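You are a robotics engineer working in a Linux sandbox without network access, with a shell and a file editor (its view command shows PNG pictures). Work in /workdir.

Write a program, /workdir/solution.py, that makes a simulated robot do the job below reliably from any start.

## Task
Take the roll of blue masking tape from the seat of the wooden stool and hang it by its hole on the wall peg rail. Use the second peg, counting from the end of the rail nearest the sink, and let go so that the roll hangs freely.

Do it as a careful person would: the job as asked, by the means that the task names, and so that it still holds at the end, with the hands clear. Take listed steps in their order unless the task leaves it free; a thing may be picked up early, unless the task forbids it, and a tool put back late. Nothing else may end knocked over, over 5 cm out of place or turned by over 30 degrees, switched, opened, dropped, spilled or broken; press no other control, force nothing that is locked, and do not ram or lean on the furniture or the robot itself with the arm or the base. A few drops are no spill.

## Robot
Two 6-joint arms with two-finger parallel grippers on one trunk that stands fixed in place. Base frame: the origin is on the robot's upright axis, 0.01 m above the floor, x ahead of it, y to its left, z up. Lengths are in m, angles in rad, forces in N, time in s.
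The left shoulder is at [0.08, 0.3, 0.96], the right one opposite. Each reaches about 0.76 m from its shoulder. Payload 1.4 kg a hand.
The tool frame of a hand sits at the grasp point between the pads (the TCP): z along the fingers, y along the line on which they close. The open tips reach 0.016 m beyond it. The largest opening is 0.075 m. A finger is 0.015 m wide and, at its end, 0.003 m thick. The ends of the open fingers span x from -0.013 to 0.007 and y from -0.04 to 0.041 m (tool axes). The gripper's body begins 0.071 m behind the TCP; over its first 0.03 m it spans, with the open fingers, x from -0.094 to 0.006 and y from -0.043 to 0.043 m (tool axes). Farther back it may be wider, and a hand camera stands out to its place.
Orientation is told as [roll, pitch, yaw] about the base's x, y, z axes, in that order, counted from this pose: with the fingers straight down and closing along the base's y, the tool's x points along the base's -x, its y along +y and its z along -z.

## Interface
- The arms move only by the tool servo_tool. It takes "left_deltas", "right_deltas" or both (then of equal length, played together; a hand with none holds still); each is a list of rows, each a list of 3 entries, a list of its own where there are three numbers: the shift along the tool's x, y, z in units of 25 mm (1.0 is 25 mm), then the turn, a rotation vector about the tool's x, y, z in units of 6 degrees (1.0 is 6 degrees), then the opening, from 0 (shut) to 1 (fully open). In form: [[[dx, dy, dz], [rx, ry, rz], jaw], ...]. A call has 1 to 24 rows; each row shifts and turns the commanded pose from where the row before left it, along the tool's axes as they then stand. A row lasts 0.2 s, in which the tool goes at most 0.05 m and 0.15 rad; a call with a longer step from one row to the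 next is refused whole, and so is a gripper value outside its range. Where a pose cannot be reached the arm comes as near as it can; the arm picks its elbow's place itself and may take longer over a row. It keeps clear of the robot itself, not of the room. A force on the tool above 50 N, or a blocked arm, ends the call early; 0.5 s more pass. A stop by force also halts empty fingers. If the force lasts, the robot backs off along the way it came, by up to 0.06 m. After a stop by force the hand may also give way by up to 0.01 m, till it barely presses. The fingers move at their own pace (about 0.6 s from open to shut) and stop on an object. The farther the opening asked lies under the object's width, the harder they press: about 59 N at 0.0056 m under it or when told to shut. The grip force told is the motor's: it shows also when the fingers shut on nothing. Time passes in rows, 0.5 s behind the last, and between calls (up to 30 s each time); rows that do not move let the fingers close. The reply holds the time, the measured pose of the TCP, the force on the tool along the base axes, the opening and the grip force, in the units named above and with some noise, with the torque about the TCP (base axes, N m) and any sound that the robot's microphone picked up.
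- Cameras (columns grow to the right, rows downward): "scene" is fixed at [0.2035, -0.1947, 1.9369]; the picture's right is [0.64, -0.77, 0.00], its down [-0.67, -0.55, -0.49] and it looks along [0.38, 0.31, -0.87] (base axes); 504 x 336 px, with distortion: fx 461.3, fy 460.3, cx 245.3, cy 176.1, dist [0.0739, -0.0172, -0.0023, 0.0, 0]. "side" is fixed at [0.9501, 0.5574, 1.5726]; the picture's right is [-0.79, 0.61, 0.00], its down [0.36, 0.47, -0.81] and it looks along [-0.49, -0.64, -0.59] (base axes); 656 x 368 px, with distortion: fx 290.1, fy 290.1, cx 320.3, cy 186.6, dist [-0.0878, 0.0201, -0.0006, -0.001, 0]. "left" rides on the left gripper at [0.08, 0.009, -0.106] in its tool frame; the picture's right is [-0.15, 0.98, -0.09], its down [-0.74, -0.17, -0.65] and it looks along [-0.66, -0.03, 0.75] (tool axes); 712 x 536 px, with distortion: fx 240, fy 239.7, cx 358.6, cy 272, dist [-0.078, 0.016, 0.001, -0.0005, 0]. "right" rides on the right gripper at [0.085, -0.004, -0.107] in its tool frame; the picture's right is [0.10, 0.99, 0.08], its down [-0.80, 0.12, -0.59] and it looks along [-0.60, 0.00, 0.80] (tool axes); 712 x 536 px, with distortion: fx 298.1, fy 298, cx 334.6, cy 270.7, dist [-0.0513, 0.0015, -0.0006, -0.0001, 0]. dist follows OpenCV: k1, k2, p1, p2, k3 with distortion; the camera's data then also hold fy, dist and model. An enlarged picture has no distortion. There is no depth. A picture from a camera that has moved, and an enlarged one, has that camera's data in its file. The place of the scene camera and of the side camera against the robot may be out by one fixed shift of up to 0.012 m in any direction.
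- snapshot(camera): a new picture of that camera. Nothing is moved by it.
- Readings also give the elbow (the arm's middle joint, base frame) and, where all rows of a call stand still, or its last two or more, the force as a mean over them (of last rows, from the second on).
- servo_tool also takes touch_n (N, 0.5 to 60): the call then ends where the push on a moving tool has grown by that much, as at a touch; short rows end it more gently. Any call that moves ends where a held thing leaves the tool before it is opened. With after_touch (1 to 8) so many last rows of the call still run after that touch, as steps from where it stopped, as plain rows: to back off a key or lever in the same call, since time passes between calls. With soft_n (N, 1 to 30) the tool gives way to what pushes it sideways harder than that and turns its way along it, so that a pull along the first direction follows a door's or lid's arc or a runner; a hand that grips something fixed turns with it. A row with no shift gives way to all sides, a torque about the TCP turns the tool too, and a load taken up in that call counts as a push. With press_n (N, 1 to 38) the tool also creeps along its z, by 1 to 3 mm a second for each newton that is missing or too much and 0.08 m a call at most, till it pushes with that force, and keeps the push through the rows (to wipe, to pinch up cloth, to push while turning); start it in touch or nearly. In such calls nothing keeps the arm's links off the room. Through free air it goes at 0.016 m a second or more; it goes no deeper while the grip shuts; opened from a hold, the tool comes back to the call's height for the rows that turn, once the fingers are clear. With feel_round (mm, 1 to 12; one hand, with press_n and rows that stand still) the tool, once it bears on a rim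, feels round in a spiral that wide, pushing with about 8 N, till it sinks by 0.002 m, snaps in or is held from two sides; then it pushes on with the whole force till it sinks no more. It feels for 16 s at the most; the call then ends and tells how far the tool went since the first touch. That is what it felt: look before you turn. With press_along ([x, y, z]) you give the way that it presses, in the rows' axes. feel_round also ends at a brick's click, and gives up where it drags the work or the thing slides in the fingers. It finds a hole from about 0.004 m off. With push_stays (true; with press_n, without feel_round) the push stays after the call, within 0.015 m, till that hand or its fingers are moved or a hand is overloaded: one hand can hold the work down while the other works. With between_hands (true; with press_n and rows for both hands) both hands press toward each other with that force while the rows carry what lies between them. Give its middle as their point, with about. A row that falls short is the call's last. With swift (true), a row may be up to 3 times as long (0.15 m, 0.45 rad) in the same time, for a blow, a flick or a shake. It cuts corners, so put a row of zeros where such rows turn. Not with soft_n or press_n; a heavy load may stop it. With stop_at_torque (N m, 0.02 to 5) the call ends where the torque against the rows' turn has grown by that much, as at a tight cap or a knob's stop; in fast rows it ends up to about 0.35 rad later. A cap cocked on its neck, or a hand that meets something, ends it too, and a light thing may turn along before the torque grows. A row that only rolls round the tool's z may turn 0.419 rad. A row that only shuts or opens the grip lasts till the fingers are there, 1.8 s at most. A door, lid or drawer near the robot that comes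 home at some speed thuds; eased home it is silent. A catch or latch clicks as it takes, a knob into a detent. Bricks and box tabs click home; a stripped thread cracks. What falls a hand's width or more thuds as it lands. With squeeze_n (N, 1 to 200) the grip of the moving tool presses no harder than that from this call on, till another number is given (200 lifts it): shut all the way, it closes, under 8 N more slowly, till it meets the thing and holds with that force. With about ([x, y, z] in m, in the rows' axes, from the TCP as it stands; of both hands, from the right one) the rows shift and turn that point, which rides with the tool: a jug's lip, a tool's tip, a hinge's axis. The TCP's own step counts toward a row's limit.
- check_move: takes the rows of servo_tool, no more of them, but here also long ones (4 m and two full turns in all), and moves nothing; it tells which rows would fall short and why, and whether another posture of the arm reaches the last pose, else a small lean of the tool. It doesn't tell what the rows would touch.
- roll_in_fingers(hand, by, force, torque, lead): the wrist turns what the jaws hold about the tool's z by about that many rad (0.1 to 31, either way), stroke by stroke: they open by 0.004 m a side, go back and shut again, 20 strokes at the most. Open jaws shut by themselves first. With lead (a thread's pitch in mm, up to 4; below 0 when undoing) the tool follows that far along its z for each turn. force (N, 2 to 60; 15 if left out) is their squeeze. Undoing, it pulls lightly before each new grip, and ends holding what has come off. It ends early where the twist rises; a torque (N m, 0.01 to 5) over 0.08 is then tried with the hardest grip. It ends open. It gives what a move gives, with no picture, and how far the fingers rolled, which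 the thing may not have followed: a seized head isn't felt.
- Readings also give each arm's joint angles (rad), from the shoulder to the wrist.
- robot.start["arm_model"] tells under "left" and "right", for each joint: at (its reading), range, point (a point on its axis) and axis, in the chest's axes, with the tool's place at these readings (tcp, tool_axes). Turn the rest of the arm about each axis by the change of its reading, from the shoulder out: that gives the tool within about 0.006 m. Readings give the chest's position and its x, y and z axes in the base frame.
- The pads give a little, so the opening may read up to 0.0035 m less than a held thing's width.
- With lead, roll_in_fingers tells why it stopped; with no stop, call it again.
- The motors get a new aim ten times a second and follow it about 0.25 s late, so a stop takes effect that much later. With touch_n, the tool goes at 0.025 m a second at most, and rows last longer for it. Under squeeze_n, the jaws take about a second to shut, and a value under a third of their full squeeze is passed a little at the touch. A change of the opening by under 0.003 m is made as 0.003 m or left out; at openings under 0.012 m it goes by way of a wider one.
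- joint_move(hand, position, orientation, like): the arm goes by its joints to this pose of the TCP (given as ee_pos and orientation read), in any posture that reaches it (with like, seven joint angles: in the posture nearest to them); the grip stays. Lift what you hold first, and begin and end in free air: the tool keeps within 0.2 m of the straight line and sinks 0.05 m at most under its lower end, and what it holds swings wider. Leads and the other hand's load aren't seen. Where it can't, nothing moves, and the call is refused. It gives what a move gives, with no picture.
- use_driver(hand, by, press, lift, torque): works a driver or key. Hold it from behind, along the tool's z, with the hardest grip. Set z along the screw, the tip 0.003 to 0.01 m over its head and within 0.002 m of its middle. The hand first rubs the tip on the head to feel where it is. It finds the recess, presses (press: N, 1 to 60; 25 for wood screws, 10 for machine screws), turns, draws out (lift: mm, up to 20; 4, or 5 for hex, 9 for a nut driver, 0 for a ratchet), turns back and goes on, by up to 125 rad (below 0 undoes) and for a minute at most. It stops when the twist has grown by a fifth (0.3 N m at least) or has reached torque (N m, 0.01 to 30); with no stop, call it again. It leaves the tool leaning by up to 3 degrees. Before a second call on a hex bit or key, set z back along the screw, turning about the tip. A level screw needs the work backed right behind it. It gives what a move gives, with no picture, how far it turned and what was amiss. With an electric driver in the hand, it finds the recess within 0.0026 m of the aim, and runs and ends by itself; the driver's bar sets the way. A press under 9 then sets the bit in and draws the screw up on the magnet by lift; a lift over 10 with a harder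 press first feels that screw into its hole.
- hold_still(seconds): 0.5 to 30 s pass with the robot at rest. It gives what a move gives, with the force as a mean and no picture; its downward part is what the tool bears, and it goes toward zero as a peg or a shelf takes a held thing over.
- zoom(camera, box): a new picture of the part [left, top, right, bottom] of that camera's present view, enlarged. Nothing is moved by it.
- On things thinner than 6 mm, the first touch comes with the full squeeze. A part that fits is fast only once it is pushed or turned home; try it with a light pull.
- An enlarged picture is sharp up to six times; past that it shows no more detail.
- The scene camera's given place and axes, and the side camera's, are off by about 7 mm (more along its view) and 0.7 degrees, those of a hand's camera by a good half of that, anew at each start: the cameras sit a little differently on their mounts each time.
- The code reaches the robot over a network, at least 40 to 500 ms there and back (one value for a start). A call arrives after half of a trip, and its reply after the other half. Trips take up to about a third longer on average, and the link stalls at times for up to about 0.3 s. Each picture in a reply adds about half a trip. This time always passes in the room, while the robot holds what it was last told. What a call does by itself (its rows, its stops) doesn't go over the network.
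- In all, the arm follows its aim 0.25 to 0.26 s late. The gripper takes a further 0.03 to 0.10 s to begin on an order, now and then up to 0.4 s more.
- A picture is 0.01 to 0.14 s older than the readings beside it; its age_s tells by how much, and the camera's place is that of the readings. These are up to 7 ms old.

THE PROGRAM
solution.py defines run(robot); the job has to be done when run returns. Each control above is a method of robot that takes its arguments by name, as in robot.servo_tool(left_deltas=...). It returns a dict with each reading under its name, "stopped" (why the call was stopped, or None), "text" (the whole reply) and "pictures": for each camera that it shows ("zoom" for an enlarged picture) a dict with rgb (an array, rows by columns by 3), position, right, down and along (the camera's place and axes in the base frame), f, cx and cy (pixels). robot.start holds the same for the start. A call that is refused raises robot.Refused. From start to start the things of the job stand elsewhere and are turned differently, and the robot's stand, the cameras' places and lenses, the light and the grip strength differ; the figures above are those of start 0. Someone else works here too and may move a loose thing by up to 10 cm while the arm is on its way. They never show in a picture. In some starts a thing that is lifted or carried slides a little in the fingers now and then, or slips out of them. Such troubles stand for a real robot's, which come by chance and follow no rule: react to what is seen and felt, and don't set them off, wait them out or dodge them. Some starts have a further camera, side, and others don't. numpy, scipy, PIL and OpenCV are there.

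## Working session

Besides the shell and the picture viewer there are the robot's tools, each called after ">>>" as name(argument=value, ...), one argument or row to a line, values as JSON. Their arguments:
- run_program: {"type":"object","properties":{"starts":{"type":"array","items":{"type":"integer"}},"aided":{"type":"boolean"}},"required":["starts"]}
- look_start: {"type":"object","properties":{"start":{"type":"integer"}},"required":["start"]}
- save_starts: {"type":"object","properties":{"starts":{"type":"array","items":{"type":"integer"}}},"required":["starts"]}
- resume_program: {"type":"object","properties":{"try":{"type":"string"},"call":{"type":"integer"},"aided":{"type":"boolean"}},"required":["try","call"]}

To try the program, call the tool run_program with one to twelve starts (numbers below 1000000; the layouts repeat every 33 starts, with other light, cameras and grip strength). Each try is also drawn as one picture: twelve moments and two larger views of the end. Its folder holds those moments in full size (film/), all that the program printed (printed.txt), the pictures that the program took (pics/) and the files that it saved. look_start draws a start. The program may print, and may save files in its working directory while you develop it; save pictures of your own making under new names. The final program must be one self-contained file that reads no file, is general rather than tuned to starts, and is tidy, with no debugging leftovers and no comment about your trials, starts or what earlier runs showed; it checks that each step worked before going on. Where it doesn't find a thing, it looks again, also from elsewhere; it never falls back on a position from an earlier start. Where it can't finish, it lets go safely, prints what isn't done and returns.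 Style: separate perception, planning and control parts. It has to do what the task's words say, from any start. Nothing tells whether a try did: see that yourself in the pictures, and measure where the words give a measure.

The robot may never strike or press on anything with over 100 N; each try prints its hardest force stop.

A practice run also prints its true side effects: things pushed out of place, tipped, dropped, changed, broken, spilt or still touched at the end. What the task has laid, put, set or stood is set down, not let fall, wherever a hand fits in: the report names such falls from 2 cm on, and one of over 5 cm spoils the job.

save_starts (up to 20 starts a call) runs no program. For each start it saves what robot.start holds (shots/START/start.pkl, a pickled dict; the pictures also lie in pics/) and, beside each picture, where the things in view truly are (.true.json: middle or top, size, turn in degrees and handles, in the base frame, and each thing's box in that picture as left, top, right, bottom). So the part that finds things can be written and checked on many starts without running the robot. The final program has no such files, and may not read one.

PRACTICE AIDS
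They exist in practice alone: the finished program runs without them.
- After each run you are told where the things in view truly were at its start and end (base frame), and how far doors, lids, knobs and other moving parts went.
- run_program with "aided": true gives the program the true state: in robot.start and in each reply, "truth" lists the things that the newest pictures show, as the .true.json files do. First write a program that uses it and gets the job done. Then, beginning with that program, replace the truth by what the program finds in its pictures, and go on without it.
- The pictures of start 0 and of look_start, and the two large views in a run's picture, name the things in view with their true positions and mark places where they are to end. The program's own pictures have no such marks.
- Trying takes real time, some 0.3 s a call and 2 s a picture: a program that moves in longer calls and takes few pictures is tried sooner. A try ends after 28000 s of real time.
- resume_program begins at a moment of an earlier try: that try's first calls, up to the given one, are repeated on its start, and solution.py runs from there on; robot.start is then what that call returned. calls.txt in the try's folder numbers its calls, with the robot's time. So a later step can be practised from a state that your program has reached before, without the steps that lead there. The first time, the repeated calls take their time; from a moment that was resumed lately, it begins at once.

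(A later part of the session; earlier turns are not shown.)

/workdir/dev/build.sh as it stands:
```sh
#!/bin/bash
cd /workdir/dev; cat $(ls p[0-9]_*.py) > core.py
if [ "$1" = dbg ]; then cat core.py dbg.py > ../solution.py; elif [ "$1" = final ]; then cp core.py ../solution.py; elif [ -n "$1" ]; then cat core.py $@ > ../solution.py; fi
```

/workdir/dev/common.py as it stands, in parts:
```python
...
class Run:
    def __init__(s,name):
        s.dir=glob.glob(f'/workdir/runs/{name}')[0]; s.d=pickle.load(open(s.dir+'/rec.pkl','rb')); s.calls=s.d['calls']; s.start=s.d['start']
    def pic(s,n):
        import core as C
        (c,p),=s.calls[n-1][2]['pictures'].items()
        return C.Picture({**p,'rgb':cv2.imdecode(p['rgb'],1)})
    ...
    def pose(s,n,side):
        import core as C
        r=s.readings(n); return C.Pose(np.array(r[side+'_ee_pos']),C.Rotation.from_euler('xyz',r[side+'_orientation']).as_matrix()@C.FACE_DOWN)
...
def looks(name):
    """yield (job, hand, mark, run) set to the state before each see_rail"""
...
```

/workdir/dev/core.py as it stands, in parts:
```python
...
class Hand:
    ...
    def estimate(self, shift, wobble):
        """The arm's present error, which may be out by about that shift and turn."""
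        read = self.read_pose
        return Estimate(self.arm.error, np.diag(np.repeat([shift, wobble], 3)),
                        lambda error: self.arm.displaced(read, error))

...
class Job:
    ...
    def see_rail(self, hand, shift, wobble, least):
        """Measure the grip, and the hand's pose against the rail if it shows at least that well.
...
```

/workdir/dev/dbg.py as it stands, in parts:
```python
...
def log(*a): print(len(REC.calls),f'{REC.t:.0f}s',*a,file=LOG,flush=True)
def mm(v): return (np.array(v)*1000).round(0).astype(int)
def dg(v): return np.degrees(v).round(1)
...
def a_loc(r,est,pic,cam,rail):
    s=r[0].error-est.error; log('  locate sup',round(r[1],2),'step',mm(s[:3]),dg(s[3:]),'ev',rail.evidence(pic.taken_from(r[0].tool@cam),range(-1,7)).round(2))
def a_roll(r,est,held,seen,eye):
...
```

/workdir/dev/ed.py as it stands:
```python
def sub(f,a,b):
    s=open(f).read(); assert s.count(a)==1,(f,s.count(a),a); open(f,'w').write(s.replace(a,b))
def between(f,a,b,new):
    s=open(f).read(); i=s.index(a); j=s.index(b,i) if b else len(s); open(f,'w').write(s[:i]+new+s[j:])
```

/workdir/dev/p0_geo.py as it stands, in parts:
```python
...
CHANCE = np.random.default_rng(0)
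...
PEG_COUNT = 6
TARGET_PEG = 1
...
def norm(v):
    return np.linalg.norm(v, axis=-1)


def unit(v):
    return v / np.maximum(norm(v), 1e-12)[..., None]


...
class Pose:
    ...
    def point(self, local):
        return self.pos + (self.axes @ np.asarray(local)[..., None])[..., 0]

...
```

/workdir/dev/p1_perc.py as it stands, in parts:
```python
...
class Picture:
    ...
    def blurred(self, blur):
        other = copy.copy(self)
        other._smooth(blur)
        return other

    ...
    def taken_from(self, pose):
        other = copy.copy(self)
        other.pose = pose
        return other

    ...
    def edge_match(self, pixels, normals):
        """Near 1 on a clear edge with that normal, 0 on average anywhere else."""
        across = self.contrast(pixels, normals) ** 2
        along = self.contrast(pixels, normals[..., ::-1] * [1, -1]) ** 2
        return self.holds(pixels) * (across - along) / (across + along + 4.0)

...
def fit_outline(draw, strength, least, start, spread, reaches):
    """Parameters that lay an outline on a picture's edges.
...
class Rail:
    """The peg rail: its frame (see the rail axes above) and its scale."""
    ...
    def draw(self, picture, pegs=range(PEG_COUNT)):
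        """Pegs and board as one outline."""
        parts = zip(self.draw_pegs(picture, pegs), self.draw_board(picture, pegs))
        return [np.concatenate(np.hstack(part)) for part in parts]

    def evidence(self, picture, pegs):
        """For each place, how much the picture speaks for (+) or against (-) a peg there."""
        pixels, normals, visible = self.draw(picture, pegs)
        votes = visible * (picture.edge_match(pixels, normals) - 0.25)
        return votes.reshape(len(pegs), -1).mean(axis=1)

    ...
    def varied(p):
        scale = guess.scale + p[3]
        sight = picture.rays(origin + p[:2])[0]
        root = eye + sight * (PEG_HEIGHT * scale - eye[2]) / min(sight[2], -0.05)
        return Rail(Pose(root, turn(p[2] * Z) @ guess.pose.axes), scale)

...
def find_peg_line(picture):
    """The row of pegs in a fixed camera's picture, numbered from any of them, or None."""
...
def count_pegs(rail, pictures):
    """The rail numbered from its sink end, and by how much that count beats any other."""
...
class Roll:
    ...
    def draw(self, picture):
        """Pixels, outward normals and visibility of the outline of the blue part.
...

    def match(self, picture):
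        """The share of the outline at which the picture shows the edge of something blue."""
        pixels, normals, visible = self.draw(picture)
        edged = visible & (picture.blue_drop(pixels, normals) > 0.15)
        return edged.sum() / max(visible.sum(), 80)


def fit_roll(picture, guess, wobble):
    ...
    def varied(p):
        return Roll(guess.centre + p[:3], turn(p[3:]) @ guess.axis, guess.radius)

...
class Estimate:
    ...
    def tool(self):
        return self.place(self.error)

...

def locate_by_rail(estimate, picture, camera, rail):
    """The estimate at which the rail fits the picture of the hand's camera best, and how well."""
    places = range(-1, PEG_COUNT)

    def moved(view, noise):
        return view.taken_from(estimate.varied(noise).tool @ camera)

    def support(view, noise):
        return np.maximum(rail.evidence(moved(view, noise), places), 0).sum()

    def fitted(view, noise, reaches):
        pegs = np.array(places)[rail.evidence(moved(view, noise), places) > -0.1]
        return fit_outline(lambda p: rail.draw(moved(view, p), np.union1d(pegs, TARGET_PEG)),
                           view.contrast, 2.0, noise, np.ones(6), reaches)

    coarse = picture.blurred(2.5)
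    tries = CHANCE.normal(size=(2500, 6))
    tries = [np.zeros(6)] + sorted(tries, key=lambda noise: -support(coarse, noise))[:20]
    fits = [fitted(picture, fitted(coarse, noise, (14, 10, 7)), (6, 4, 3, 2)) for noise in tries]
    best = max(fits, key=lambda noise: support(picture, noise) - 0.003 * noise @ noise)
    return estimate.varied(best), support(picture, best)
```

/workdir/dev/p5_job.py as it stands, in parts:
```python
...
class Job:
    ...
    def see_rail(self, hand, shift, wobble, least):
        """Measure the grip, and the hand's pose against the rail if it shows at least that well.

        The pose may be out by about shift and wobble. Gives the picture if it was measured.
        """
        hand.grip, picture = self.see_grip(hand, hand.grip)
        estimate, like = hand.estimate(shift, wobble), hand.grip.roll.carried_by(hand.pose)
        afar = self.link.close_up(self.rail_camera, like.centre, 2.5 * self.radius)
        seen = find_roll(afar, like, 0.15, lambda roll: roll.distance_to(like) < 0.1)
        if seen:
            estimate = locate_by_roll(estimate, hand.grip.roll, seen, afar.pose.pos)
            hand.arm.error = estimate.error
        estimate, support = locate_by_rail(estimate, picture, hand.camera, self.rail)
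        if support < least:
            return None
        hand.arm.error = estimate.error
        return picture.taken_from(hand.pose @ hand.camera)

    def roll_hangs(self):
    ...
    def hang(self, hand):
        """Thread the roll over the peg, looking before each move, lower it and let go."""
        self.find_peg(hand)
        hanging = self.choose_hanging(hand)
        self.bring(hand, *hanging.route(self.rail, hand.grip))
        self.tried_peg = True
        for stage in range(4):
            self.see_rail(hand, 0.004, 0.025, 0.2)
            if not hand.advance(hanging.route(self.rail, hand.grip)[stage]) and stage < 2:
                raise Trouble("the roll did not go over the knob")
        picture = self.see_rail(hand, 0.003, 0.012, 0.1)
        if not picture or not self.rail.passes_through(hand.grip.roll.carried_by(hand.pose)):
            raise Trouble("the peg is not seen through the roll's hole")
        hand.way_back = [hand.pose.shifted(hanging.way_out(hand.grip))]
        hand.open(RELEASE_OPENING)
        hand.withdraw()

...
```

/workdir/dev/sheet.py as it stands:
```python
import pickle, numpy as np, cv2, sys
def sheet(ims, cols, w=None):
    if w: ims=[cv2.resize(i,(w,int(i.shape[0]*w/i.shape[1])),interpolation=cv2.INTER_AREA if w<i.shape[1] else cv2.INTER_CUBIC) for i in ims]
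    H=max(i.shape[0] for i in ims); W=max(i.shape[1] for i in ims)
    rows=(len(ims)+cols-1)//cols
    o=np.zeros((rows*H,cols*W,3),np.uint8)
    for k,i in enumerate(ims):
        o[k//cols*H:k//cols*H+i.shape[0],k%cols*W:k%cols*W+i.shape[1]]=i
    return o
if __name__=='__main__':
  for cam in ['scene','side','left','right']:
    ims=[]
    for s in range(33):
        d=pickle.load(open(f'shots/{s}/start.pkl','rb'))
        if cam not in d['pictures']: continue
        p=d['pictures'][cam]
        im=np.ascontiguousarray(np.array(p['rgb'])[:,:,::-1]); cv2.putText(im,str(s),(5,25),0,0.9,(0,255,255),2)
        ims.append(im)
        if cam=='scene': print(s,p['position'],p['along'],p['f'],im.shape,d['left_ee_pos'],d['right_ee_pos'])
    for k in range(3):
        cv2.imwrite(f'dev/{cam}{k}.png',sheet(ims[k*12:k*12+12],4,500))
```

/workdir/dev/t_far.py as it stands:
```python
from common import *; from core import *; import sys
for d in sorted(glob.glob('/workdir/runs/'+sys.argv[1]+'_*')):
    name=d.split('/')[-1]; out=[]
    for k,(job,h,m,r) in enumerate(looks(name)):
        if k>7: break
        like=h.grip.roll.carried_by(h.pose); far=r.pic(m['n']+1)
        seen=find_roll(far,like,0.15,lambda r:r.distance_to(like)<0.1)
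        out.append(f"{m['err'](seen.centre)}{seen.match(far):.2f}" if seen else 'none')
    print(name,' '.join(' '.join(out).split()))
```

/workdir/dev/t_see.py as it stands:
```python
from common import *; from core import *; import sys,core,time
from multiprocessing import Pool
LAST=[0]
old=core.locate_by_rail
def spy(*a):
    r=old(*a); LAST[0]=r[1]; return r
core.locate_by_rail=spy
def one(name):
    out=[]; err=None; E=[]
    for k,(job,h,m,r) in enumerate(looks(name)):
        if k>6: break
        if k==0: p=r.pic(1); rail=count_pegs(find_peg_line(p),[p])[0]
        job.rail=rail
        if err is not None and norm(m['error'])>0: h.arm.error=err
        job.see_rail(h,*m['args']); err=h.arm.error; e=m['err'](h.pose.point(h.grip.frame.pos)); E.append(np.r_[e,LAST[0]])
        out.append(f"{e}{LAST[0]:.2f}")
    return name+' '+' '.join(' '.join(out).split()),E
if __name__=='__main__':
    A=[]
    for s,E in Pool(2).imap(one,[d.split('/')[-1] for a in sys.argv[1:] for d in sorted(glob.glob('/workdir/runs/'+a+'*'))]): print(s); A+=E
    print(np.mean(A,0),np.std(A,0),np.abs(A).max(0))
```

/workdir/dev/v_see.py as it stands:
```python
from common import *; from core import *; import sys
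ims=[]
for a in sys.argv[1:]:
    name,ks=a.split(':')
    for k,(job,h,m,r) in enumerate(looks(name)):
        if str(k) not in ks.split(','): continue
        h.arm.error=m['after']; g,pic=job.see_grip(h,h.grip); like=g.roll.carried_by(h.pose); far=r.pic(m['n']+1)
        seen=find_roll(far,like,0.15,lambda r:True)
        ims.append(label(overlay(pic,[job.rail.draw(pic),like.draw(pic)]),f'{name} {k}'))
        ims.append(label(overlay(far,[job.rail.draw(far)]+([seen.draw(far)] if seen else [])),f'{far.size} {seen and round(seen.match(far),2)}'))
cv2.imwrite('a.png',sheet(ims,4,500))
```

```bash
cd /workdir/dev && export OMP_NUM_THREADS=1; for d in ../runs/01[123]_*; do echo -n "$(basename $d | sed s/_start/:/) $(grep 'count margin' $d/log.txt | head -5| awk '{printf "%s/%s ",$5,$7}')| "; done; echo
cat > t_inj.py <<'E'
from common import *; from core import *; import sys,core,time
from multiprocessing import Pool
LAST=[0,0]
old=core.locate_by_rail
def spy(est,pic,cam,rail):
    r=old(est,pic,cam,rail); LAST[0]=r[1]; v=pic.taken_from(r[0].tool@cam); px,n,vis=rail.draw(v); LAST[1]=v.edge_match(px,n)[vis].mean(); return r
core.locate_by_rail=spy
def one(name):
    out=[]; rng=np.random.default_rng(int(name.split('start')[1]))
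    for t in range(4):
        L=looks(name); job,h,m,r=next(L)
        if t==0: p=r.pic(1); rail=count_pegs(find_peg_line(p),[p])[0]
        job.rail=rail; good=[x[1] for x in r.d['marks'] if x[0]=='see'][1]['after']
        h.arm.error=good+np.r_[unit(rng.normal(size=3))*0.025,unit(rng.normal(size=3))*np.radians((8,8,14,14)[t])]
        job.see_rail(h,*m['args'][:2],0); e=m['err'](h.pose.point(h.grip.frame.pos))
        out.append(f"{norm(e):3.0f}mm {np.degrees(norm((h.arm.error-good)[3:])):2.0f}d s{LAST[0]:.2f} m{LAST[1]:.2f} |")
    return f'{name:12}'+' '.join(out)+str(np.degrees(good[3:]).round())
if __name__=='__main__':
    for s in Pool(2).imap(one,[d.split('/')[-1] for a in sys.argv[1:] for d in sorted(glob.glob('/workdir/runs/'+a+'*'))]): print(s)
E
time python t_inj.py 013
```

```text
011:12 0.48/0 1.12/0 | 011:16 0.48/0 0.77/0 | 011:17 0.22/260 1.27/0 | 011:2 0.16/259 0.71/0 | 011:22 0.65/0 1.27/0 | 011:24 0.03/407 0.41/0 | 011:25 0.47/0 1.27/0 | 011:3 0.96/0 0.92/0 | 011:31 1.26/541 1.97/0 | 011:5 1.03/0 1.23/0 | 011:7 0.7/402 0.95/0 1.11/0 | 011:8 0.54/119 0.6/0 | 012:10 0.59/0 1.14/0 | 012:11 0.44/0 0.41/0 | 012:13 0.66/243 1.24/0 | 012:14 0.26/0 0.52/0 | 012:15 0.81/364 1.19/0 | 012:18 1.06/238 1.06/0 | 012:19 0.36/0 1.03/0 | 012:20 0.0/236 0.77/0 | 012:23 0.35/135 0.38/0 | 012:4 0.56/248 0.76/0 | 012:6 1.04/122 | 012:9 0.51/363 1.28/0 | 013:1 0.4/133 0.93/0 | 013:11 0.44/0 0.44/0 | 013:15 0.81/364 1.38/0 | 013:19 0.36/0 1.19/0 | 013:26 0.52/130 1.08/0 | 013:27 0.0/0 0.26/0 | 013:28 0.56/0 1.16/0 | 013:29 1.1/481 1.32/0 | 013:30 0.52/231 0.65/0 | 013:32 0.37/267 0.95/0 1.91/0 2.52/0 2.87/0 | 013:5 1.03/0 1.76/0 | 013:6 1.04/122 1.6/0 | 
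013_start1   21mm  8d s0.77 m0.59 |  16mm  6d s1.17 m0.70 |   6mm  3d s1.52 m0.85 |  10mm  4d s1.27 m0.75 |[-5. -4.  2.]
013_start11   8mm  2d s0.92 m0.67 |   5mm  2d s0.97 m0.69 |   8mm  2d s0.84 m0.62 |  10mm  2d s0.86 m0.63 |[-2. -8. -1.]
013_start15   4mm  4d s0.73 m0.71 |  16mm  3d s0.70 m0.67 |  25mm  8d s0.21 m0.38 |  14mm  4d s0.35 m0.45 |[ 2. -4. -2.]
013_start19   7mm  2d s0.55 m0.75 |   8mm  2d s0.50 m0.71 |  48mm 12d s0.15 m0.28 |   9mm  2d s0.46 m0.65 |[ 0. -1.  1.]
013_start26   5mm  2d s1.36 m0.82 |   7mm  2d s1.36 m0.82 |  11mm  2d s1.35 m0.82 |   3mm  1d s1.32 m0.80 |[ 2. -4. -0.]
013_start27   5mm  1d s1.31 m0.92 |   5mm  2d s1.27 m0.91 |  35mm  2d s0.67 m0.50 |  17mm  3d s0.39 m0.42 |[-1.  0.  2.]
013_start28   7mm  2d s3.35 m0.85 |   3mm  1d s3.32 m0.86 |  25mm  4d s1.78 m0.57 |  30mm  2d s1.50 m0.52 |[-1. -1. -2.]
013_start29   5mm  1d s1.34 m0.82 |   4mm  2d s1.27 m0.79 |   7mm  0d s1.29 m0.80 |  14mm  3d s1.22 m0.77 |[-2.  5.  1.]
013_start30   4mm  2d s2.30 m0.87 |  12mm  2d s2.39 m0.89 |  28mm  6d s1.12 m0.54 |   5mm  2d s2.34 m0.88 |[ 2. -1. -3.]
013_start32   5mm  1d s3.54 m0.85 |   8mm  1d s3.56 m0.85 |   4mm  1d s3.58 m0.85 |   5mm  2d s3.42 m0.83 |[-4. -3.  1.]
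013_start5    5mm  2d s0.84 m0.75 |   7mm  3d s0.84 m0.75 |   5mm  2d s0.76 m0.71 |   7mm  1d s0.72 m0.71 |[ 3. -2. -1.]
013_start6    5mm  3d s0.51 m0.81 |   8mm  2d s0.42 m0.71 |   9mm  2d s0.50 m0.80 |   5mm  3d s0.46 m0.75 |[7. 6. 1.]
real	1m39.917s
user	3m14.540s
sys	0m1.221s
```

```bash
cd /workdir/dev && python - <<'E'
from ed import *
between('p1_perc.py','def locate_by_rail(',None,'''def locate_by_rail(estimate, picture, camera, rail):
    """The estimate at which the rail fits the picture of the hand's camera best."""
    places = range(-1, PEG_COUNT)

    def moved(view, noise):
        return view.taken_from(estimate.varied(noise).tool @ camera)

    def best_of(view, options, count):
        def misfit(noise):
            support = np.maximum(rail.evidence(moved(view, noise), places), 0).sum()
            return 0.003 * noise @ noise - support

        return np.array(sorted(options, key=misfit)[:count])

    def fitted(view, noise, reaches):
        pegs = np.array(places)[rail.evidence(moved(view, noise), places) > -0.1]
        return fit_outline(lambda p: rail.draw(moved(view, p), np.union1d(pegs, TARGET_PEG)),
                           view.contrast, 2.0, noise, np.ones(6), reaches)

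    coarse = picture.blurred(2.5)
    best = np.zeros((1, 6))
    for scatter, samples, kept in (1.2, 1800, 16), (0.8, 600, 8), (0.4, 300, 6):
        options = best_of(coarse, CHANCE.choice(best, samples)
                          + scatter * CHANCE.normal(size=(samples, 6)), kept)
        fits = [fitted(picture, fitted(coarse, noise, (20, 14, 10, 7)), (6, 4, 3, 2))
                for noise in (*best, *options)]
        best = best_of(picture, [*best, *fits], 3)
    return estimate.varied(best[0])


''')
sub('p1_perc.py','''    def evidence(self, picture, pegs):
''','''    def match(self, picture):
        """From 0 to 1, how well the part of the rail that is in view lies on the picture's edges."""
        pixels, normals, visible = self.draw(picture)
        return picture.edge_match(pixels, normals)[visible].sum() / max(visible.sum(), 16)

    def evidence(self, picture, pegs):
''')
sub('p5_job.py','''        estimate, support = locate_by_rail(estimate, picture, hand.camera, self.rail)
        if support < least:
            return None
        hand.arm.error = estimate.error
        return picture.taken_from(hand.pose @ hand.camera)
''','''        estimate = locate_by_rail(estimate, picture, hand.camera, self.rail)
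        picture = picture.taken_from(estimate.tool @ hand.camera)
        if self.rail.match(picture) < least:
            return None
        hand.arm.error = estimate.error
        return picture
''')
between('t_inj.py','    r=old(est','core.locate_by_rail=spy',"    r=old(est,pic,cam,rail); v=pic.taken_from(r.tool@cam); LAST[:]=rail.draw(v)[2].sum(),rail.match(v); return r\n")
sub('t_inj.py','s{LAST[0]:.2f}','n{LAST[0]:3d}')
between('t_see.py','def spy','core.locate_by_rail=spy',"def spy(est,pic,cam,rail):\n    r=old(est,pic,cam,rail); v=pic.taken_from(r.tool@cam); LAST[0]=rail.match(v); return r\n")
E
./build.sh; export OMP_NUM_THREADS=1; time python t_inj.py 013; time python t_see.py 013
```

```text
013_start1   21mm  8d n 81 m0.59 |   6mm  3d n 92 m0.85 |   6mm  3d n 92 m0.85 |  10mm  4d n 92 m0.75 |[-5. -4.  2.]
013_start11   8mm  2d n 80 m0.67 |   5mm  2d n 79 m0.69 |   7mm  2d n 82 m0.63 |  10mm  2d n 81 m0.63 |[-2. -8. -1.]
013_start15   4mm  4d n 58 m0.71 |  16mm  3d n 59 m0.67 |  10mm  6d n 59 m0.75 |  15mm  4d n 59 m0.48 |[ 2. -4. -2.]
013_start19   7mm  2d n 39 m0.75 |   8mm  2d n 39 m0.71 |   6mm  3d n 40 m0.78 |   9mm  2d n 41 m0.65 |[ 0. -1.  1.]
013_start26   5mm  2d n 86 m0.82 |   7mm  2d n 86 m0.82 |  10mm  1d n 86 m0.82 |   4mm  1d n 86 m0.80 |[ 2. -4. -0.]
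013_start27   5mm  1d n 70 m0.92 |   5mm  2d n 69 m0.91 |   5mm  1d n 70 m0.92 |  89mm 18d n 50 m0.38 |[-1.  0.  2.]
013_start28   6mm  2d n202 m0.85 |   3mm  1d n197 m0.85 |  24mm  4d n203 m0.58 |  28mm  2d n199 m0.54 |[-1. -1. -2.]
013_start29   6mm  1d n 85 m0.82 |   4mm  2d n 84 m0.80 |   6mm  1d n 86 m0.84 |  14mm  3d n 84 m0.77 |[-2.  5.  1.]
013_start30   4mm  2d n133 m0.87 |   3mm  2d n133 m0.88 |  29mm  5d n159 m0.56 |   5mm  2d n133 m0.88 |[ 2. -1. -3.]
013_start32   5mm  1d n214 m0.85 |   8mm  1d n214 m0.85 |   4mm  1d n214 m0.85 |   5mm  2d n214 m0.83 |[-4. -3.  1.]
013_start5    5mm  2d n 59 m0.75 |   7mm  3d n 59 m0.75 |   5mm  2d n 59 m0.71 |   7mm  1d n 57 m0.71 |[ 3. -2. -1.]
013_start6    5mm  3d n 33 m0.81 |   8mm  2d n 33 m0.71 |   9mm  2d n 33 m0.80 |   5mm  3d n 33 m0.75 |[7. 6. 1.]
013_start1 [ 2 -4 -1]0.85 [-1 -2 1]0.81 [-1 1 0]0.80 [ 1 -3 1]0.84 [ 2 -4 1]0.88 [ 2 -3 1]0.84
013_start11 [-3 -5 0]0.67 [-1 -4 0]0.74 [-1 -4 0]0.70 [-1 -2 0]0.68 [-1 -2 1]0.68 [-1 -2 1]0.74
013_start15 [ 0 -5 -1]0.75 [-1 -5 1]0.80 [ 0 -4 1]0.75 [-1 -4 1]0.68 [-1 -3 1]0.85 [ 0 -3 1]0.87
013_start19 [ 1 -6 0]0.72 [ 1 -4 1]0.82 [ 1 -4 0]0.84 [ 0 -2 2]0.83 [ 0 -2 2]0.77 [ 1 -2 0]0.88
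013_start26 [ 1 -2 1]0.84 [ 1 -2 0]0.91 [ 0 -2 0]0.94 [ 0 -2 1]0.79 [ 1 -3 2]0.71 [ 1 -3 1]0.78
013_start27 [ 1 -5 1]0.92 [-1 -4 0]0.95 [ 0 -4 1]0.92 [ 0 -4 1]0.84 [ 1 -3 1]0.80 [ 1 -3 1]0.85
013_start28 [-3 -5 -1]0.86 [ 0 -5 0]0.99 [ 0 -5 0]0.97 [-1 -4 1]0.90 [ 0 -4 1]0.80 [-1 -4 0]0.77
013_start29 [ 0 -7 0]0.82 [ 0 -4 0]0.79 [ 0 -4 0]0.75 [ 0 -3 0]0.72 [ 1 -3 1]0.74 [ 0 -3 1]0.85
013_start30 [ 0 -3 0]0.86 [ 0 -2 2]0.76 [ 0 -2 0]0.74 [ 0 -1 1]0.73 [ 0 -2 2]0.80 [-1 -2 2]0.80
013_start32 [-2 -3 -1]0.85 [-1 -4 0]0.87 [ 0 -4 -1]0.91 [-1 -7 -1]0.73 [ 0 -6 0]0.73 [ 0 -5 0]0.79 [-2 -3 0]0.83
013_start5 [ 0 -4 0]0.74 [ 0 -2 1]0.78 [ 0 -3 0]0.68 [-1 -2 1]0.75 [ 0 -1 0]0.89 [ 0 -1 1]0.85
013_start6 [ 0 -8 3]0.75 [-1 -4 0]0.70 [-1 -4 1]0.83 [-1 -3 1]0.81 [-1 -2 1]0.90 [ 0 -2 1]0.79 [-1 -3 0]0.92
[-0.1757 -3.3649  0.5541  0.8076] [0.9776 1.4939 0.8078 0.0753] [3.     8.     3.     0.9896]
real	2m18.276s
user	4m29.882s
sys	0m1.332s

real	3m32.615s
user	6m48.386s
sys	0m1.015s
```

```bash
cd /workdir/dev && python - <<'E'
from ed import *
sub('p5_job.py','''        for stage in range(4):
            self.see_rail(hand, 0.004, 0.025, 0.2)
''','''        for stage, doubt in enumerate((1.7, 1, 1, 1)):
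            self.see_rail(hand, 0.004 * doubt, 0.025 * doubt, 0.45)
''')
sub('p5_job.py','self.see_rail(hand, 0.003, 0.012, 0.1)','self.see_rail(hand, 0.004, 0.02, 0.3)')
sub('dbg.py',"""    s=r[0].error-est.error; log('  locate sup',round(r[1],2),'step',mm(s[:3]),dg(s[3:]),'ev',rail.evidence(pic.taken_from(r[0].tool@cam),range(-1,7)).round(2))""",
"""    s=r.error-est.error; v=pic.taken_from(r.tool@cam); log('  locate sup',round(rail.match(v),2),'step',mm(s[:3]),dg(s[3:]),'ev',rail.evidence(v,range(-1,7)).round(2))""")
E
./build.sh dbg; python -c "import core"
```

```text
(no output)
```

>>> run_program(
  starts=[32,55,100,101,102,103,104,105,106,107,108,109],
  aided=true,
)

```text
start 32: the program ran to its end; ended at 97 s after 42 calls; force stops 0; side effects: none; picture: runs/014_start32/film.png
truly, at the start (base frame, m): masking tape middle [0.473, 0.231, 0.793], turned -127.0 degrees; second peg rail hook top [0.584, -0.049, 1.388], turned -141.0 degrees; bar stool middle [0.504, 0.168, 0.387], turned 133.0 degrees
truly, at the end (base frame, m): masking tape middle [0.594, -0.06, 1.343], turned -145.0 degrees; second peg rail hook top [0.584, -0.049, 1.388], turned -141.0 degrees
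The roll hangs on the second peg.

start 55: the program ran to its end; ended at 92 s after 44 calls; force stops 0; side effects: none; picture: runs/014_start55/film.png
truly, at the start (base frame, m): masking tape middle [0.545, -0.237, 0.815], turned -56.0 degrees; second peg rail hook top [0.661, -0.528, 1.419], turned -141.0 degrees; bar stool middle [0.579, -0.31, 0.402], turned 130.0 degrees
truly, at the end (base frame, m): masking tape middle [0.66, -0.526, 1.376], turned -137.0 degrees; second peg rail hook top [0.661, -0.528, 1.419], turned -141.0 degrees
The roll hangs on the second peg.

start 100: the program ran to its end; ended at 118 s after 53 calls; force stops 0; side effects: none; picture: runs/014_start100/film.png
truly, at the start (base frame, m): masking tape middle [0.546, 0.068, 0.796], turned -17.0 degrees; second peg rail hook top [0.661, -0.192, 1.388], turned -134.0 degrees
truly, at the end (base frame, m): masking tape middle [0.674, -0.205, 1.344], turned -28.0 degrees; second peg rail hook top [0.661, -0.192, 1.388], turned -134.0 degrees
The roll hangs on the second peg.

start 101: the program ran to its end; ended at 97 s after 59 calls; force stops 0; side effects: none; picture: runs/014_start101/film.png
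truly, at the start (base frame, m): masking tape middle [0.515, 0.16, 0.764], turned -106.0 degrees; second peg rail hook top [0.604, 0.011, 1.341], turned -130.0 degrees; bar stool middle [0.503, 0.19, 0.37], turned 137.0 degrees
truly, at the end (base frame, m): masking tape middle [0.611, 0.004, 1.298], turned 42.0 degrees; second peg rail hook top [0.604, 0.011, 1.341], turned -130.0 degrees
A step failed: the roll slipped out of the fingers.
The roll hangs on the second peg.

start 102: the program ran to its end; ended at 98 s after 42 calls; force stops 0; side effects: none; picture: runs/014_start102/film.png
truly, at the start (base frame, m): masking tape middle [0.422, 0.176, 0.762], turned 132.0 degrees; second peg rail hook top [0.616, -0.015, 1.337], turned -129.0 degrees; bar stool middle [0.503, 0.162, 0.37], turned 141.0 degrees
truly, at the end (base frame, m): masking tape middle [0.632, -0.029, 1.294], turned 56.0 degrees; second peg rail hook top [0.616, -0.015, 1.337], turned -129.0 degrees
The roll hangs on the second peg.

start 103: the program ran to its end; ended at 118 s after 69 calls; force stops 0; side effects: none; picture: runs/014_start103/film.png
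truly, at the start (base frame, m): masking tape middle [0.45, 0.126, 0.736], turned -87.0 degrees; second peg rail hook top [0.578, -0.069, 1.283], turned -136.0 degrees; bar stool middle [0.49, 0.118, 0.363], turned 136.0 degrees
truly, at the end (base frame, m): masking tape middle [0.578, -0.07, 1.243], turned -134.0 degrees; second peg rail hook top [0.578, -0.069, 1.283], turned -136.0 degrees
A step failed: the roll is no longer where it was.
A step failed: the roll slipped out of the fingers.
The roll hangs on the second peg.

start 104: the program ran to its end; ended at 93 s after 44 calls; force stops 0; side effects: none; picture: runs/014_start104/film.png
truly, at the start (base frame, m): masking tape middle [0.57, 0.093, 0.698], turned -108.0 degrees; second peg rail hook top [0.684, -0.061, 1.224], turned -135.0 degrees
truly, at the end (base frame, m): masking tape middle [0.679, -0.057, 1.188], turned -133.0 degrees; second peg rail hook top [0.684, -0.061, 1.224], turned -135.0 degrees
The roll hangs on the second peg.

start 105: the program ran to its end; ended at 97 s after 54 calls; force stops 0; side effects: none; picture: runs/014_start105/film.png
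truly, at the start (base frame, m): masking tape middle [0.591, 0.149, 0.727], turned 87.0 degrees; second peg rail hook top [0.615, -0.062, 1.271], turned -134.0 degrees; bar stool middle [0.515, 0.124, 0.356], turned 138.0 degrees
truly, at the end (base frame, m): masking tape middle [0.629, -0.076, 1.23], turned 46.0 degrees; second peg rail hook top [0.615, -0.062, 1.271], turned -134.0 degrees
A step failed: the roll is no longer where it was.
The roll hangs on the second peg.

start 106: the program ran to its end; ended at 100 s after 46 calls; force stops 0; side effects: none; picture: runs/014_start106/film.png
truly, at the start (base frame, m): masking tape middle [0.471, 0.508, 0.809], turned 132.0 degrees; second peg rail hook top [0.625, 0.387, 1.41], turned -90.0 degrees; bar stool middle [0.405, 0.471, 0.399], turned 175.0 degrees; cotton rag middle [0.174, 1.076, 0.98], its own corners [[0.039, 1.206, 0.98], [0.042, 0.95, 0.98], [0.3, 0.951, 0.98], [0.298, 1.206, 0.98]], 100% lying open; storage jar middle [0.357, 1.032, 1.033], turned -59.0 degrees
truly, at the end (base frame, m): masking tape middle [0.644, 0.385, 1.365], turned -96.0 degrees; second peg rail hook top [0.625, 0.387, 1.41], turned -90.0 degrees
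The roll hangs on the second peg.

start 107: the program ran to its end; ended at 87 s after 43 calls; force stops 0; side effects: none; picture: runs/014_start107/film.png
truly, at the start (base frame, m): masking tape middle [0.588, 0.079, 0.704], turned 9.0 degrees; second peg rail hook top [0.629, -0.007, 1.232], turned -133.0 degrees; bar stool middle [0.549, 0.146, 0.344], turned 137.0 degrees
truly, at the end (base frame, m): masking tape middle [0.643, -0.02, 1.192], turned 47.0 degrees; second peg rail hook top [0.629, -0.007, 1.232], turned -133.0 degrees
The roll hangs on the second peg.

start 108: the program ran to its end; ended at 89 s after 47 calls; force stops 0; side effects: none; picture: runs/014_start108/film.png
truly, at the start (base frame, m): masking tape middle [0.527, 0.139, 0.717], turned 132.0 degrees; second peg rail hook top [0.581, -0.139, 1.257], turned -142.0 degrees
truly, at the end (base frame, m): masking tape middle [0.589, -0.149, 1.217], turned 48.0 degrees; second peg rail hook top [0.581, -0.139, 1.257], turned -142.0 degrees
The roll hangs on the second peg.

start 109: the program ran to its end; ended at 88 s after 46 calls; force stops 0; side effects: none; picture: runs/014_start109/film.png
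truly, at the start (base frame, m): masking tape middle [0.543, 0.076, 0.715], turned 112.0 degrees; second peg rail hook top [0.591, -0.123, 1.25], turned -137.0 degrees
truly, at the end (base frame, m): masking tape middle [0.591, -0.124, 1.211], turned 41.0 degrees; second peg rail hook top [0.591, -0.123, 1.25], turned -137.0 degrees
The roll hangs on the second peg.
```

```bash
cd /workdir/dev && cat > s2.sh <<'E'
#!/bin/bash
for d in $(ls -dv /workdir/runs/$1_start*); do echo "$(basename $d | sed s/.*start//) $(grep PLAN $d/log.txt | tail -1 | awk '{print $4,$6,$8,$10}') | $(grep see_rail $d/log.txt | sed -E 's/.*see_rail (.).*RELERR ?(\[[^]]*\])?.*/\1\2/; s/ +/ /g; s/\[ /[/' | head -9| tr '\n' ' ') | $(grep "locate sup" $d/log.txt | head -9 | awk '{printf "%s ",$5}')| far $(grep -c by_roll $d/log.txt) | $(grep 'count margin' $d/log.txt | head -5| awk '{printf "%s ",$5}')"; grep -E "TROUBLE|STOP|TEXT|advance False|spot \[" $d/log.txt | grep -v "no longer" | cut -c1-130 | sed 's/^/     /'; done
E
chmod +x s2.sh; ./s2.sh 014; sed -n 6,24p ../runs/014_start101/log.txt | cut -c1-150; cat ../runs/014_start101/calls.txt | head -24 | cut -c1-120
```

```text
32 left 8.0 1.0 0.59 | T[-3 -4 0] T[0 -3 -1] T[-1 -3 0] T[0 -3 0] T[0 -6 0] T[0 -4 0]  | 0.73 0.71 0.74 0.75 0.68 0.8 | far 6 | 0.4 0.91 
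55 right -16.0 1.0 4.08 | T[0 -6 -1] T[0 -4 -2] T[0 -4 -1] T[1 -4 0] T[0 -4 1] T[-1 -3 0]  | 0.87 0.76 0.85 0.81 0.76 0.82 | far 6 | 0.0 1.14 
100 right -32.0 -1.0 4.06 | T[5 -9 -1] T[1 -6 0] T[1 -6 0] T[0 -5 1] T[1 -4 1] T[1 -5 0]  | 0.87 0.95 0.9 0.83 0.93 0.81 | far 6 | 0.55 0.97 
101 left -16.0 -1.0 0.23 | T[-1 -3 0] T[-1 -4 1] T[0 -3 0] T[0 -3 0] T[0 -3 1] T[0 -3 1]  | 0.79 0.93 0.96 0.88 0.82 0.97 | far 6 | 0.21 0.55 
     17 23s STOP stopped in row 6 (left hand): the held thing left the tool; the commanded pose is now the measured one [-0.5, -0.4, 1.
     17 23s TROUBLE in travel the roll slipped out of the fingers
     17 23s TROUBLE in hang the roll slipped out of the fingers
102 left -0.0 1.0 0.16 | T[0 -5 -4] T[0 -3 -1] T[0 -4 -1] T[-1 -4 0] T[0 -3 1] T[0 -3 1]  | 0.7 0.92 0.88 0.77 0.82 0.86 | far 6 | 0.57 1.3 
103 left -0.0 1.0 0.14 | T[-2 -5 0] T[1 -3 0] T[-2 -3 0] T[0 -3 1] T[0 -3 1] T[0 -3 2]  | 0.86 0.98 0.8 0.74 0.77 0.85 | far 6 | 0.31 0.52 
     25 36s STOP stopped in row 3 (left hand): the held thing left the tool; the commanded pose is now the measured one [0.3, 0.3, -0.3
     25 36s TROUBLE in fetch the roll slipped out of the fingers
104 left 8.0 1.0 0.56 | T[-1 -2 0] T[-1 -2 1] T[-2 -2 1] T[-1 -2 0] T[-1 -2 0] T[1 -2 1]  | 0.81 0.73 0.72 0.73 0.87 0.8 | far 6 | 0.62 1.14 
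105 left 8.0 1.0 0.15 | T[-2 -4 -1] T[-1 -2 0] T[-1 -3 0] T[0 -2 0] T[0 -2 1] T[0 -2 1]  | 0.83 0.83 0.82 0.83 0.91 0.86 | far 5 | 0.67 0.71 
106 left -16.0 -1.0 0.18 | T[3 -7 -2] T[1 -3 -1] T[1 -5 0] T[0 -3 1] T[0 -2 0] T[0 -1 1]  | 0.83 0.87 0.91 0.86 0.67 0.82 | far 6 | 0.32 0.95 
107 left -24.0 -1.0 0.72 | T[1 -2 2] T[0 -2 1] T[0 -2 1] T[1 -2 1] T[0 -2 1] T[1 -2 1]  | 0.87 0.97 0.97 0.94 0.8 0.84 | far 6 | 0.91 1.49 
108 left 8.0 1.0 0.15 | T[-6 -11 -1] T[-2 -4 0] T[-2 -5 0] T[-1 -3 1] T[-1 -3 1] T[-1 -3 0]  | 0.72 0.79 0.71 0.74 0.86 0.92 | far 6 | 0.56 0.62 
109 left -16.0 1.0 0.39 | T[3 -3 2] T[2 -2 2] T[1 -2 2] T[1 -1 2] T[1 -3 2] T[1 -1 1]  | 0.72 0.86 0.82 0.77 0.84 0.89 | far 6 | 0.77 0.88 
5 9s lying (array([-1, -5,  1]), array([ 4. , -2.3]), 'vs expected', array([  3,  -2, -20]))
8 12s lying (array([-1, -5, -1]), array([ 2.8, -2.2]), 'vs expected', array([-1,  0, -1]))
9 15s advance True [1 0 0] [ 2.6 -1.1  0.8] slack 0.88
10 15s   grip change [0 2 1] [ 0.6 -0.6] depth 23 match 0.85 w 0.0619
12 16s   grip change [-4 -1  0] [1.3 0.8] depth 22 match 0.85 w 0.0193
16 19s hanging d [35] into [-0.  1.  0.] y 0.99 slack 0.37 clear [15]
17 23s STOP stopped in row 6 (left hand): the held thing left the tool; the commanded pose is now the measured one [-0.5, -0.4, 1.2] [-0.1, -1.0, 0.6]
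17 23s TROUBLE in travel the roll slipped out of the fingers
17 23s TROUBLE in hang the roll slipped out of the fingers
17 23s HANGS False [-100 -172 -565]
21 23s search err [-4  2 17] seat [-4  3]
21 23s PLAN left lean -16.0 side -1.0 cost 0.23 spot None
22 27s travel left [ 0.   -0.01 -0.   -0.   -0.01 -0.01] clear [61]
23 27s lying (array([ 5, -1, -2]), array([ 2.8, -1.1]), 'vs expected', array([  9,  -4, -19]))
25 29s lying (array([ 3, -1, -1]), array([ 2.6, -0.8]), 'vs expected', array([-2,  0,  1]))
27 33s advance True [-2  0  0] [ 4.7 -1.1  2.3] slack 0.58
28 33s   grip change [ 2 -1  0] [ 1.4 -0.3] depth 22 match 0.85 w 0.0624
30 35s   grip change [-3  0 -1] [ 1.8 -0.6] depth 23 match 0.8 w 0.0178
34 38s hanging d [35] into [-0.  1. -0.] y -0.99 slack 0.39 clear [16]
1 0.5 s snapshot
2 5.3 s snapshot
3 5.6 s zoom
4 8.6 s servo_tool
5 8.8 s snapshot
6 11.2 s servo_tool
7 12.0 s servo_tool
8 12.1 s snapshot
9 14.7 s servo_tool
10 14.8 s snapshot
11 16.4 s servo_tool
12 16.5 s snapshot
13 18.1 s servo_tool
14 19.1 s servo_tool
15 19.2 s snapshot
16 19.6 s snapshot
17 22.8 s servo_tool
18 22.9 s snapshot
19 23.2 s zoom
20 23.5 s snapshot
21 23.8 s zoom
22 26.9 s servo_tool
23 27.0 s snapshot
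24 29.4 s servo_tool
```

>>> run_program(
  starts=[110,111,112,113,114,115,116,117,118,119,120,121],
  aided=true,
)

```text
start 110: the program ran to its end; ended at 120 s after 53 calls; force stops 0; side effects: none; picture: runs/015_start110/film.png
truly, at the start (base frame, m): masking tape middle [0.496, 0.109, 0.709], turned -42.0 degrees; second peg rail hook top [0.608, -0.023, 1.231], turned -135.0 degrees; bar stool middle [0.518, 0.162, 0.352], turned 133.0 degrees
truly, at the end (base frame, m): masking tape middle [0.615, -0.032, 1.192], turned 42.0 degrees; second peg rail hook top [0.608, -0.023, 1.231], turned -135.0 degrees
A step failed: the roll is no longer where it was.
The roll hangs on the second peg.

start 111: the program ran to its end; ended at 184 s after 87 calls; force stops 0; side effects: none; picture: runs/015_start111/film.png
truly, at the start (base frame, m): masking tape middle [0.502, 0.147, 0.803], turned -163.0 degrees; second peg rail hook top [0.624, -0.155, 1.396], turned -141.0 degrees; bar stool middle [0.552, 0.062, 0.398], turned 128.0 degrees
truly, at the end (base frame, m): masking tape middle [0.621, -0.152, 1.354], turned 98.0 degrees; second peg rail hook top [0.624, -0.155, 1.396], turned -141.0 degrees; bar stool middle [0.552, 0.062, 0.398], turned 128.0 degrees
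A step failed: the roll has slid to the fingertips.
The roll hangs on the second peg.

start 112: the program ran to its end; ended at 90 s after 48 calls; force stops 0; side effects: none; picture: runs/015_start112/film.png
truly, at the start (base frame, m): masking tape middle [0.457, 0.148, 0.728], turned -154.0 degrees; second peg rail hook top [0.631, -0.042, 1.27], turned -138.0 degrees; bar stool middle [0.529, 0.151, 0.359], turned 128.0 degrees
truly, at the end (base frame, m): masking tape middle [0.629, -0.041, 1.231], turned -143.0 degrees; second peg rail hook top [0.631, -0.042, 1.27], turned -138.0 degrees
A step failed: the roll is no longer where it was.
The roll hangs on the second peg.

start 113: the program ran to its end; ended at 119 s after 49 calls; force stops 0; side effects: none; picture: runs/015_start113/film.png
truly, at the start (base frame, m): masking tape middle [0.488, 0.131, 0.697], turned -105.0 degrees; second peg rail hook top [0.582, -0.079, 1.214], turned -134.0 degrees; cotton rag middle [0.707, 0.618, 0.843], its own corners [[0.7, 0.779, 0.843], [0.55, 0.618, 0.843], [0.712, 0.465, 0.843], [0.862, 0.626, 0.843]], 100% lying open
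truly, at the end (base frame, m): masking tape middle [0.591, -0.09, 1.175], turned 47.0 degrees; second peg rail hook top [0.582, -0.079, 1.214], turned -134.0 degrees
A step failed: the roll is no longer where it was.
The roll hangs on the second peg.

start 114: the program ran to its end; ended at 90 s after 44 calls; force stops 0; side effects: none; picture: runs/015_start114/film.png
truly, at the start (base frame, m): masking tape middle [0.601, 0.174, 0.719], turned -59.0 degrees; second peg rail hook top [0.637, -0.074, 1.26], turned -136.0 degrees; bar stool middle [0.547, 0.125, 0.349], turned 140.0 degrees
truly, at the end (base frame, m): masking tape middle [0.651, -0.088, 1.219], turned 38.0 degrees; second peg rail hook top [0.637, -0.074, 1.26], turned -136.0 degrees
The roll hangs on the second peg.

start 115: the program ran to its end; ended at 143 s after 71 calls; force stops 0; side effects: none; picture: runs/015_start115/film.png
truly, at the start (base frame, m): masking tape middle [0.586, -0.091, 0.803], turned -22.0 degrees; second peg rail hook top [0.661, -0.341, 1.403], turned -136.0 degrees; bar stool middle [0.551, -0.133, 0.394], turned 134.0 degrees
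truly, at the end (base frame, m): masking tape middle [0.676, -0.355, 1.358], turned -134.0 degrees; second peg rail hook top [0.661, -0.341, 1.403], turned -136.0 degrees
A step failed: the roll is no longer where it was.
A step failed: the roll has slid to the fingertips.
While drawing back, the roll slipped out of the fingers.
The roll hangs on the second peg.

start 116: the program ran to its end; ended at 90 s after 49 calls; force stops 0; side effects: none; picture: runs/015_start116/film.png
truly, at the start (base frame, m): masking tape middle [0.597, 0.239, 0.772], turned -78.0 degrees; second peg rail hook top [0.668, -0.003, 1.356], turned -131.0 degrees; bar stool middle [0.577, 0.159, 0.374], turned 141.0 degrees
truly, at the end (base frame, m): masking tape middle [0.684, -0.015, 1.312], turned -133.0 degrees; second peg rail hook top [0.668, -0.003, 1.356], turned -131.0 degrees
A step failed: the roll is no longer where it was.
The roll hangs on the second peg.

start 117: the program ran to its end; ended at 114 s after 51 calls; force stops 0; side effects: none; picture: runs/015_start117/film.png
truly, at the start (base frame, m): masking tape middle [0.578, 0.14, 0.708], turned 33.0 degrees; second peg rail hook top [0.633, -0.077, 1.237], turned -137.0 degrees
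truly, at the end (base frame, m): masking tape middle [0.646, -0.092, 1.197], turned 41.0 degrees; second peg rail hook top [0.633, -0.077, 1.237], turned -137.0 degrees
The roll hangs on the second peg.

start 118: the program ran to its end; ended at 89 s after 44 calls; force stops 0; side effects: none; picture: runs/015_start118/film.png
truly, at the start (base frame, m): masking tape middle [0.484, 0.095, 0.724], turned -41.0 degrees; second peg rail hook top [0.602, -0.041, 1.26], turned -128.0 degrees; bar stool middle [0.492, 0.131, 0.359], turned 145.0 degrees; storage jar middle [0.777, 0.525, 0.923], turned -112.0 degrees
truly, at the end (base frame, m): masking tape middle [0.612, -0.047, 1.219], turned -120.0 degrees; second peg rail hook top [0.602, -0.041, 1.26], turned -128.0 degrees
The roll hangs on the second peg.

start 119: the program ran to its end; ended at 96 s after 45 calls; force stops 0; side effects: none; picture: runs/015_start119/film.png
truly, at the start (base frame, m): masking tape middle [0.478, 0.025, 0.705], turned -169.0 degrees; second peg rail hook top [0.606, -0.104, 1.227], turned -137.0 degrees
truly, at the end (base frame, m): masking tape middle [0.618, -0.118, 1.187], turned -143.0 degrees; second peg rail hook top [0.606, -0.104, 1.227], turned -137.0 degrees
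The roll hangs on the second peg.

start 120: the program ran to its end; ended at 87 s after 48 calls; force stops 0; side effects: none; picture: runs/015_start120/film.png
truly, at the start (base frame, m): masking tape middle [0.588, 0.194, 0.78], turned -76.0 degrees; second peg rail hook top [0.633, -0.065, 1.363], turned -131.0 degrees; bar stool middle [0.524, 0.134, 0.383], turned 139.0 degrees
truly, at the end (base frame, m): masking tape middle [0.646, -0.077, 1.319], turned -124.0 degrees; second peg rail hook top [0.633, -0.065, 1.363], turned -131.0 degrees
The roll hangs on the second peg.

start 121: the program ran to its end; ended at 102 s after 56 calls; force stops 0; side effects: none; picture: runs/015_start121/film.png
truly, at the start (base frame, m): masking tape middle [0.545, -0.237, 0.815], turned -56.0 degrees; second peg rail hook top [0.661, -0.528, 1.419], turned -141.0 degrees; bar stool middle [0.579, -0.31, 0.402], turned 130.0 degrees
truly, at the end (base frame, m): masking tape middle [0.671, -0.541, 1.374], turned -143.0 degrees; second peg rail hook top [0.661, -0.528, 1.419], turned -141.0 degrees
A step failed: the roll is no longer where it was.
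The roll hangs on the second peg.
```

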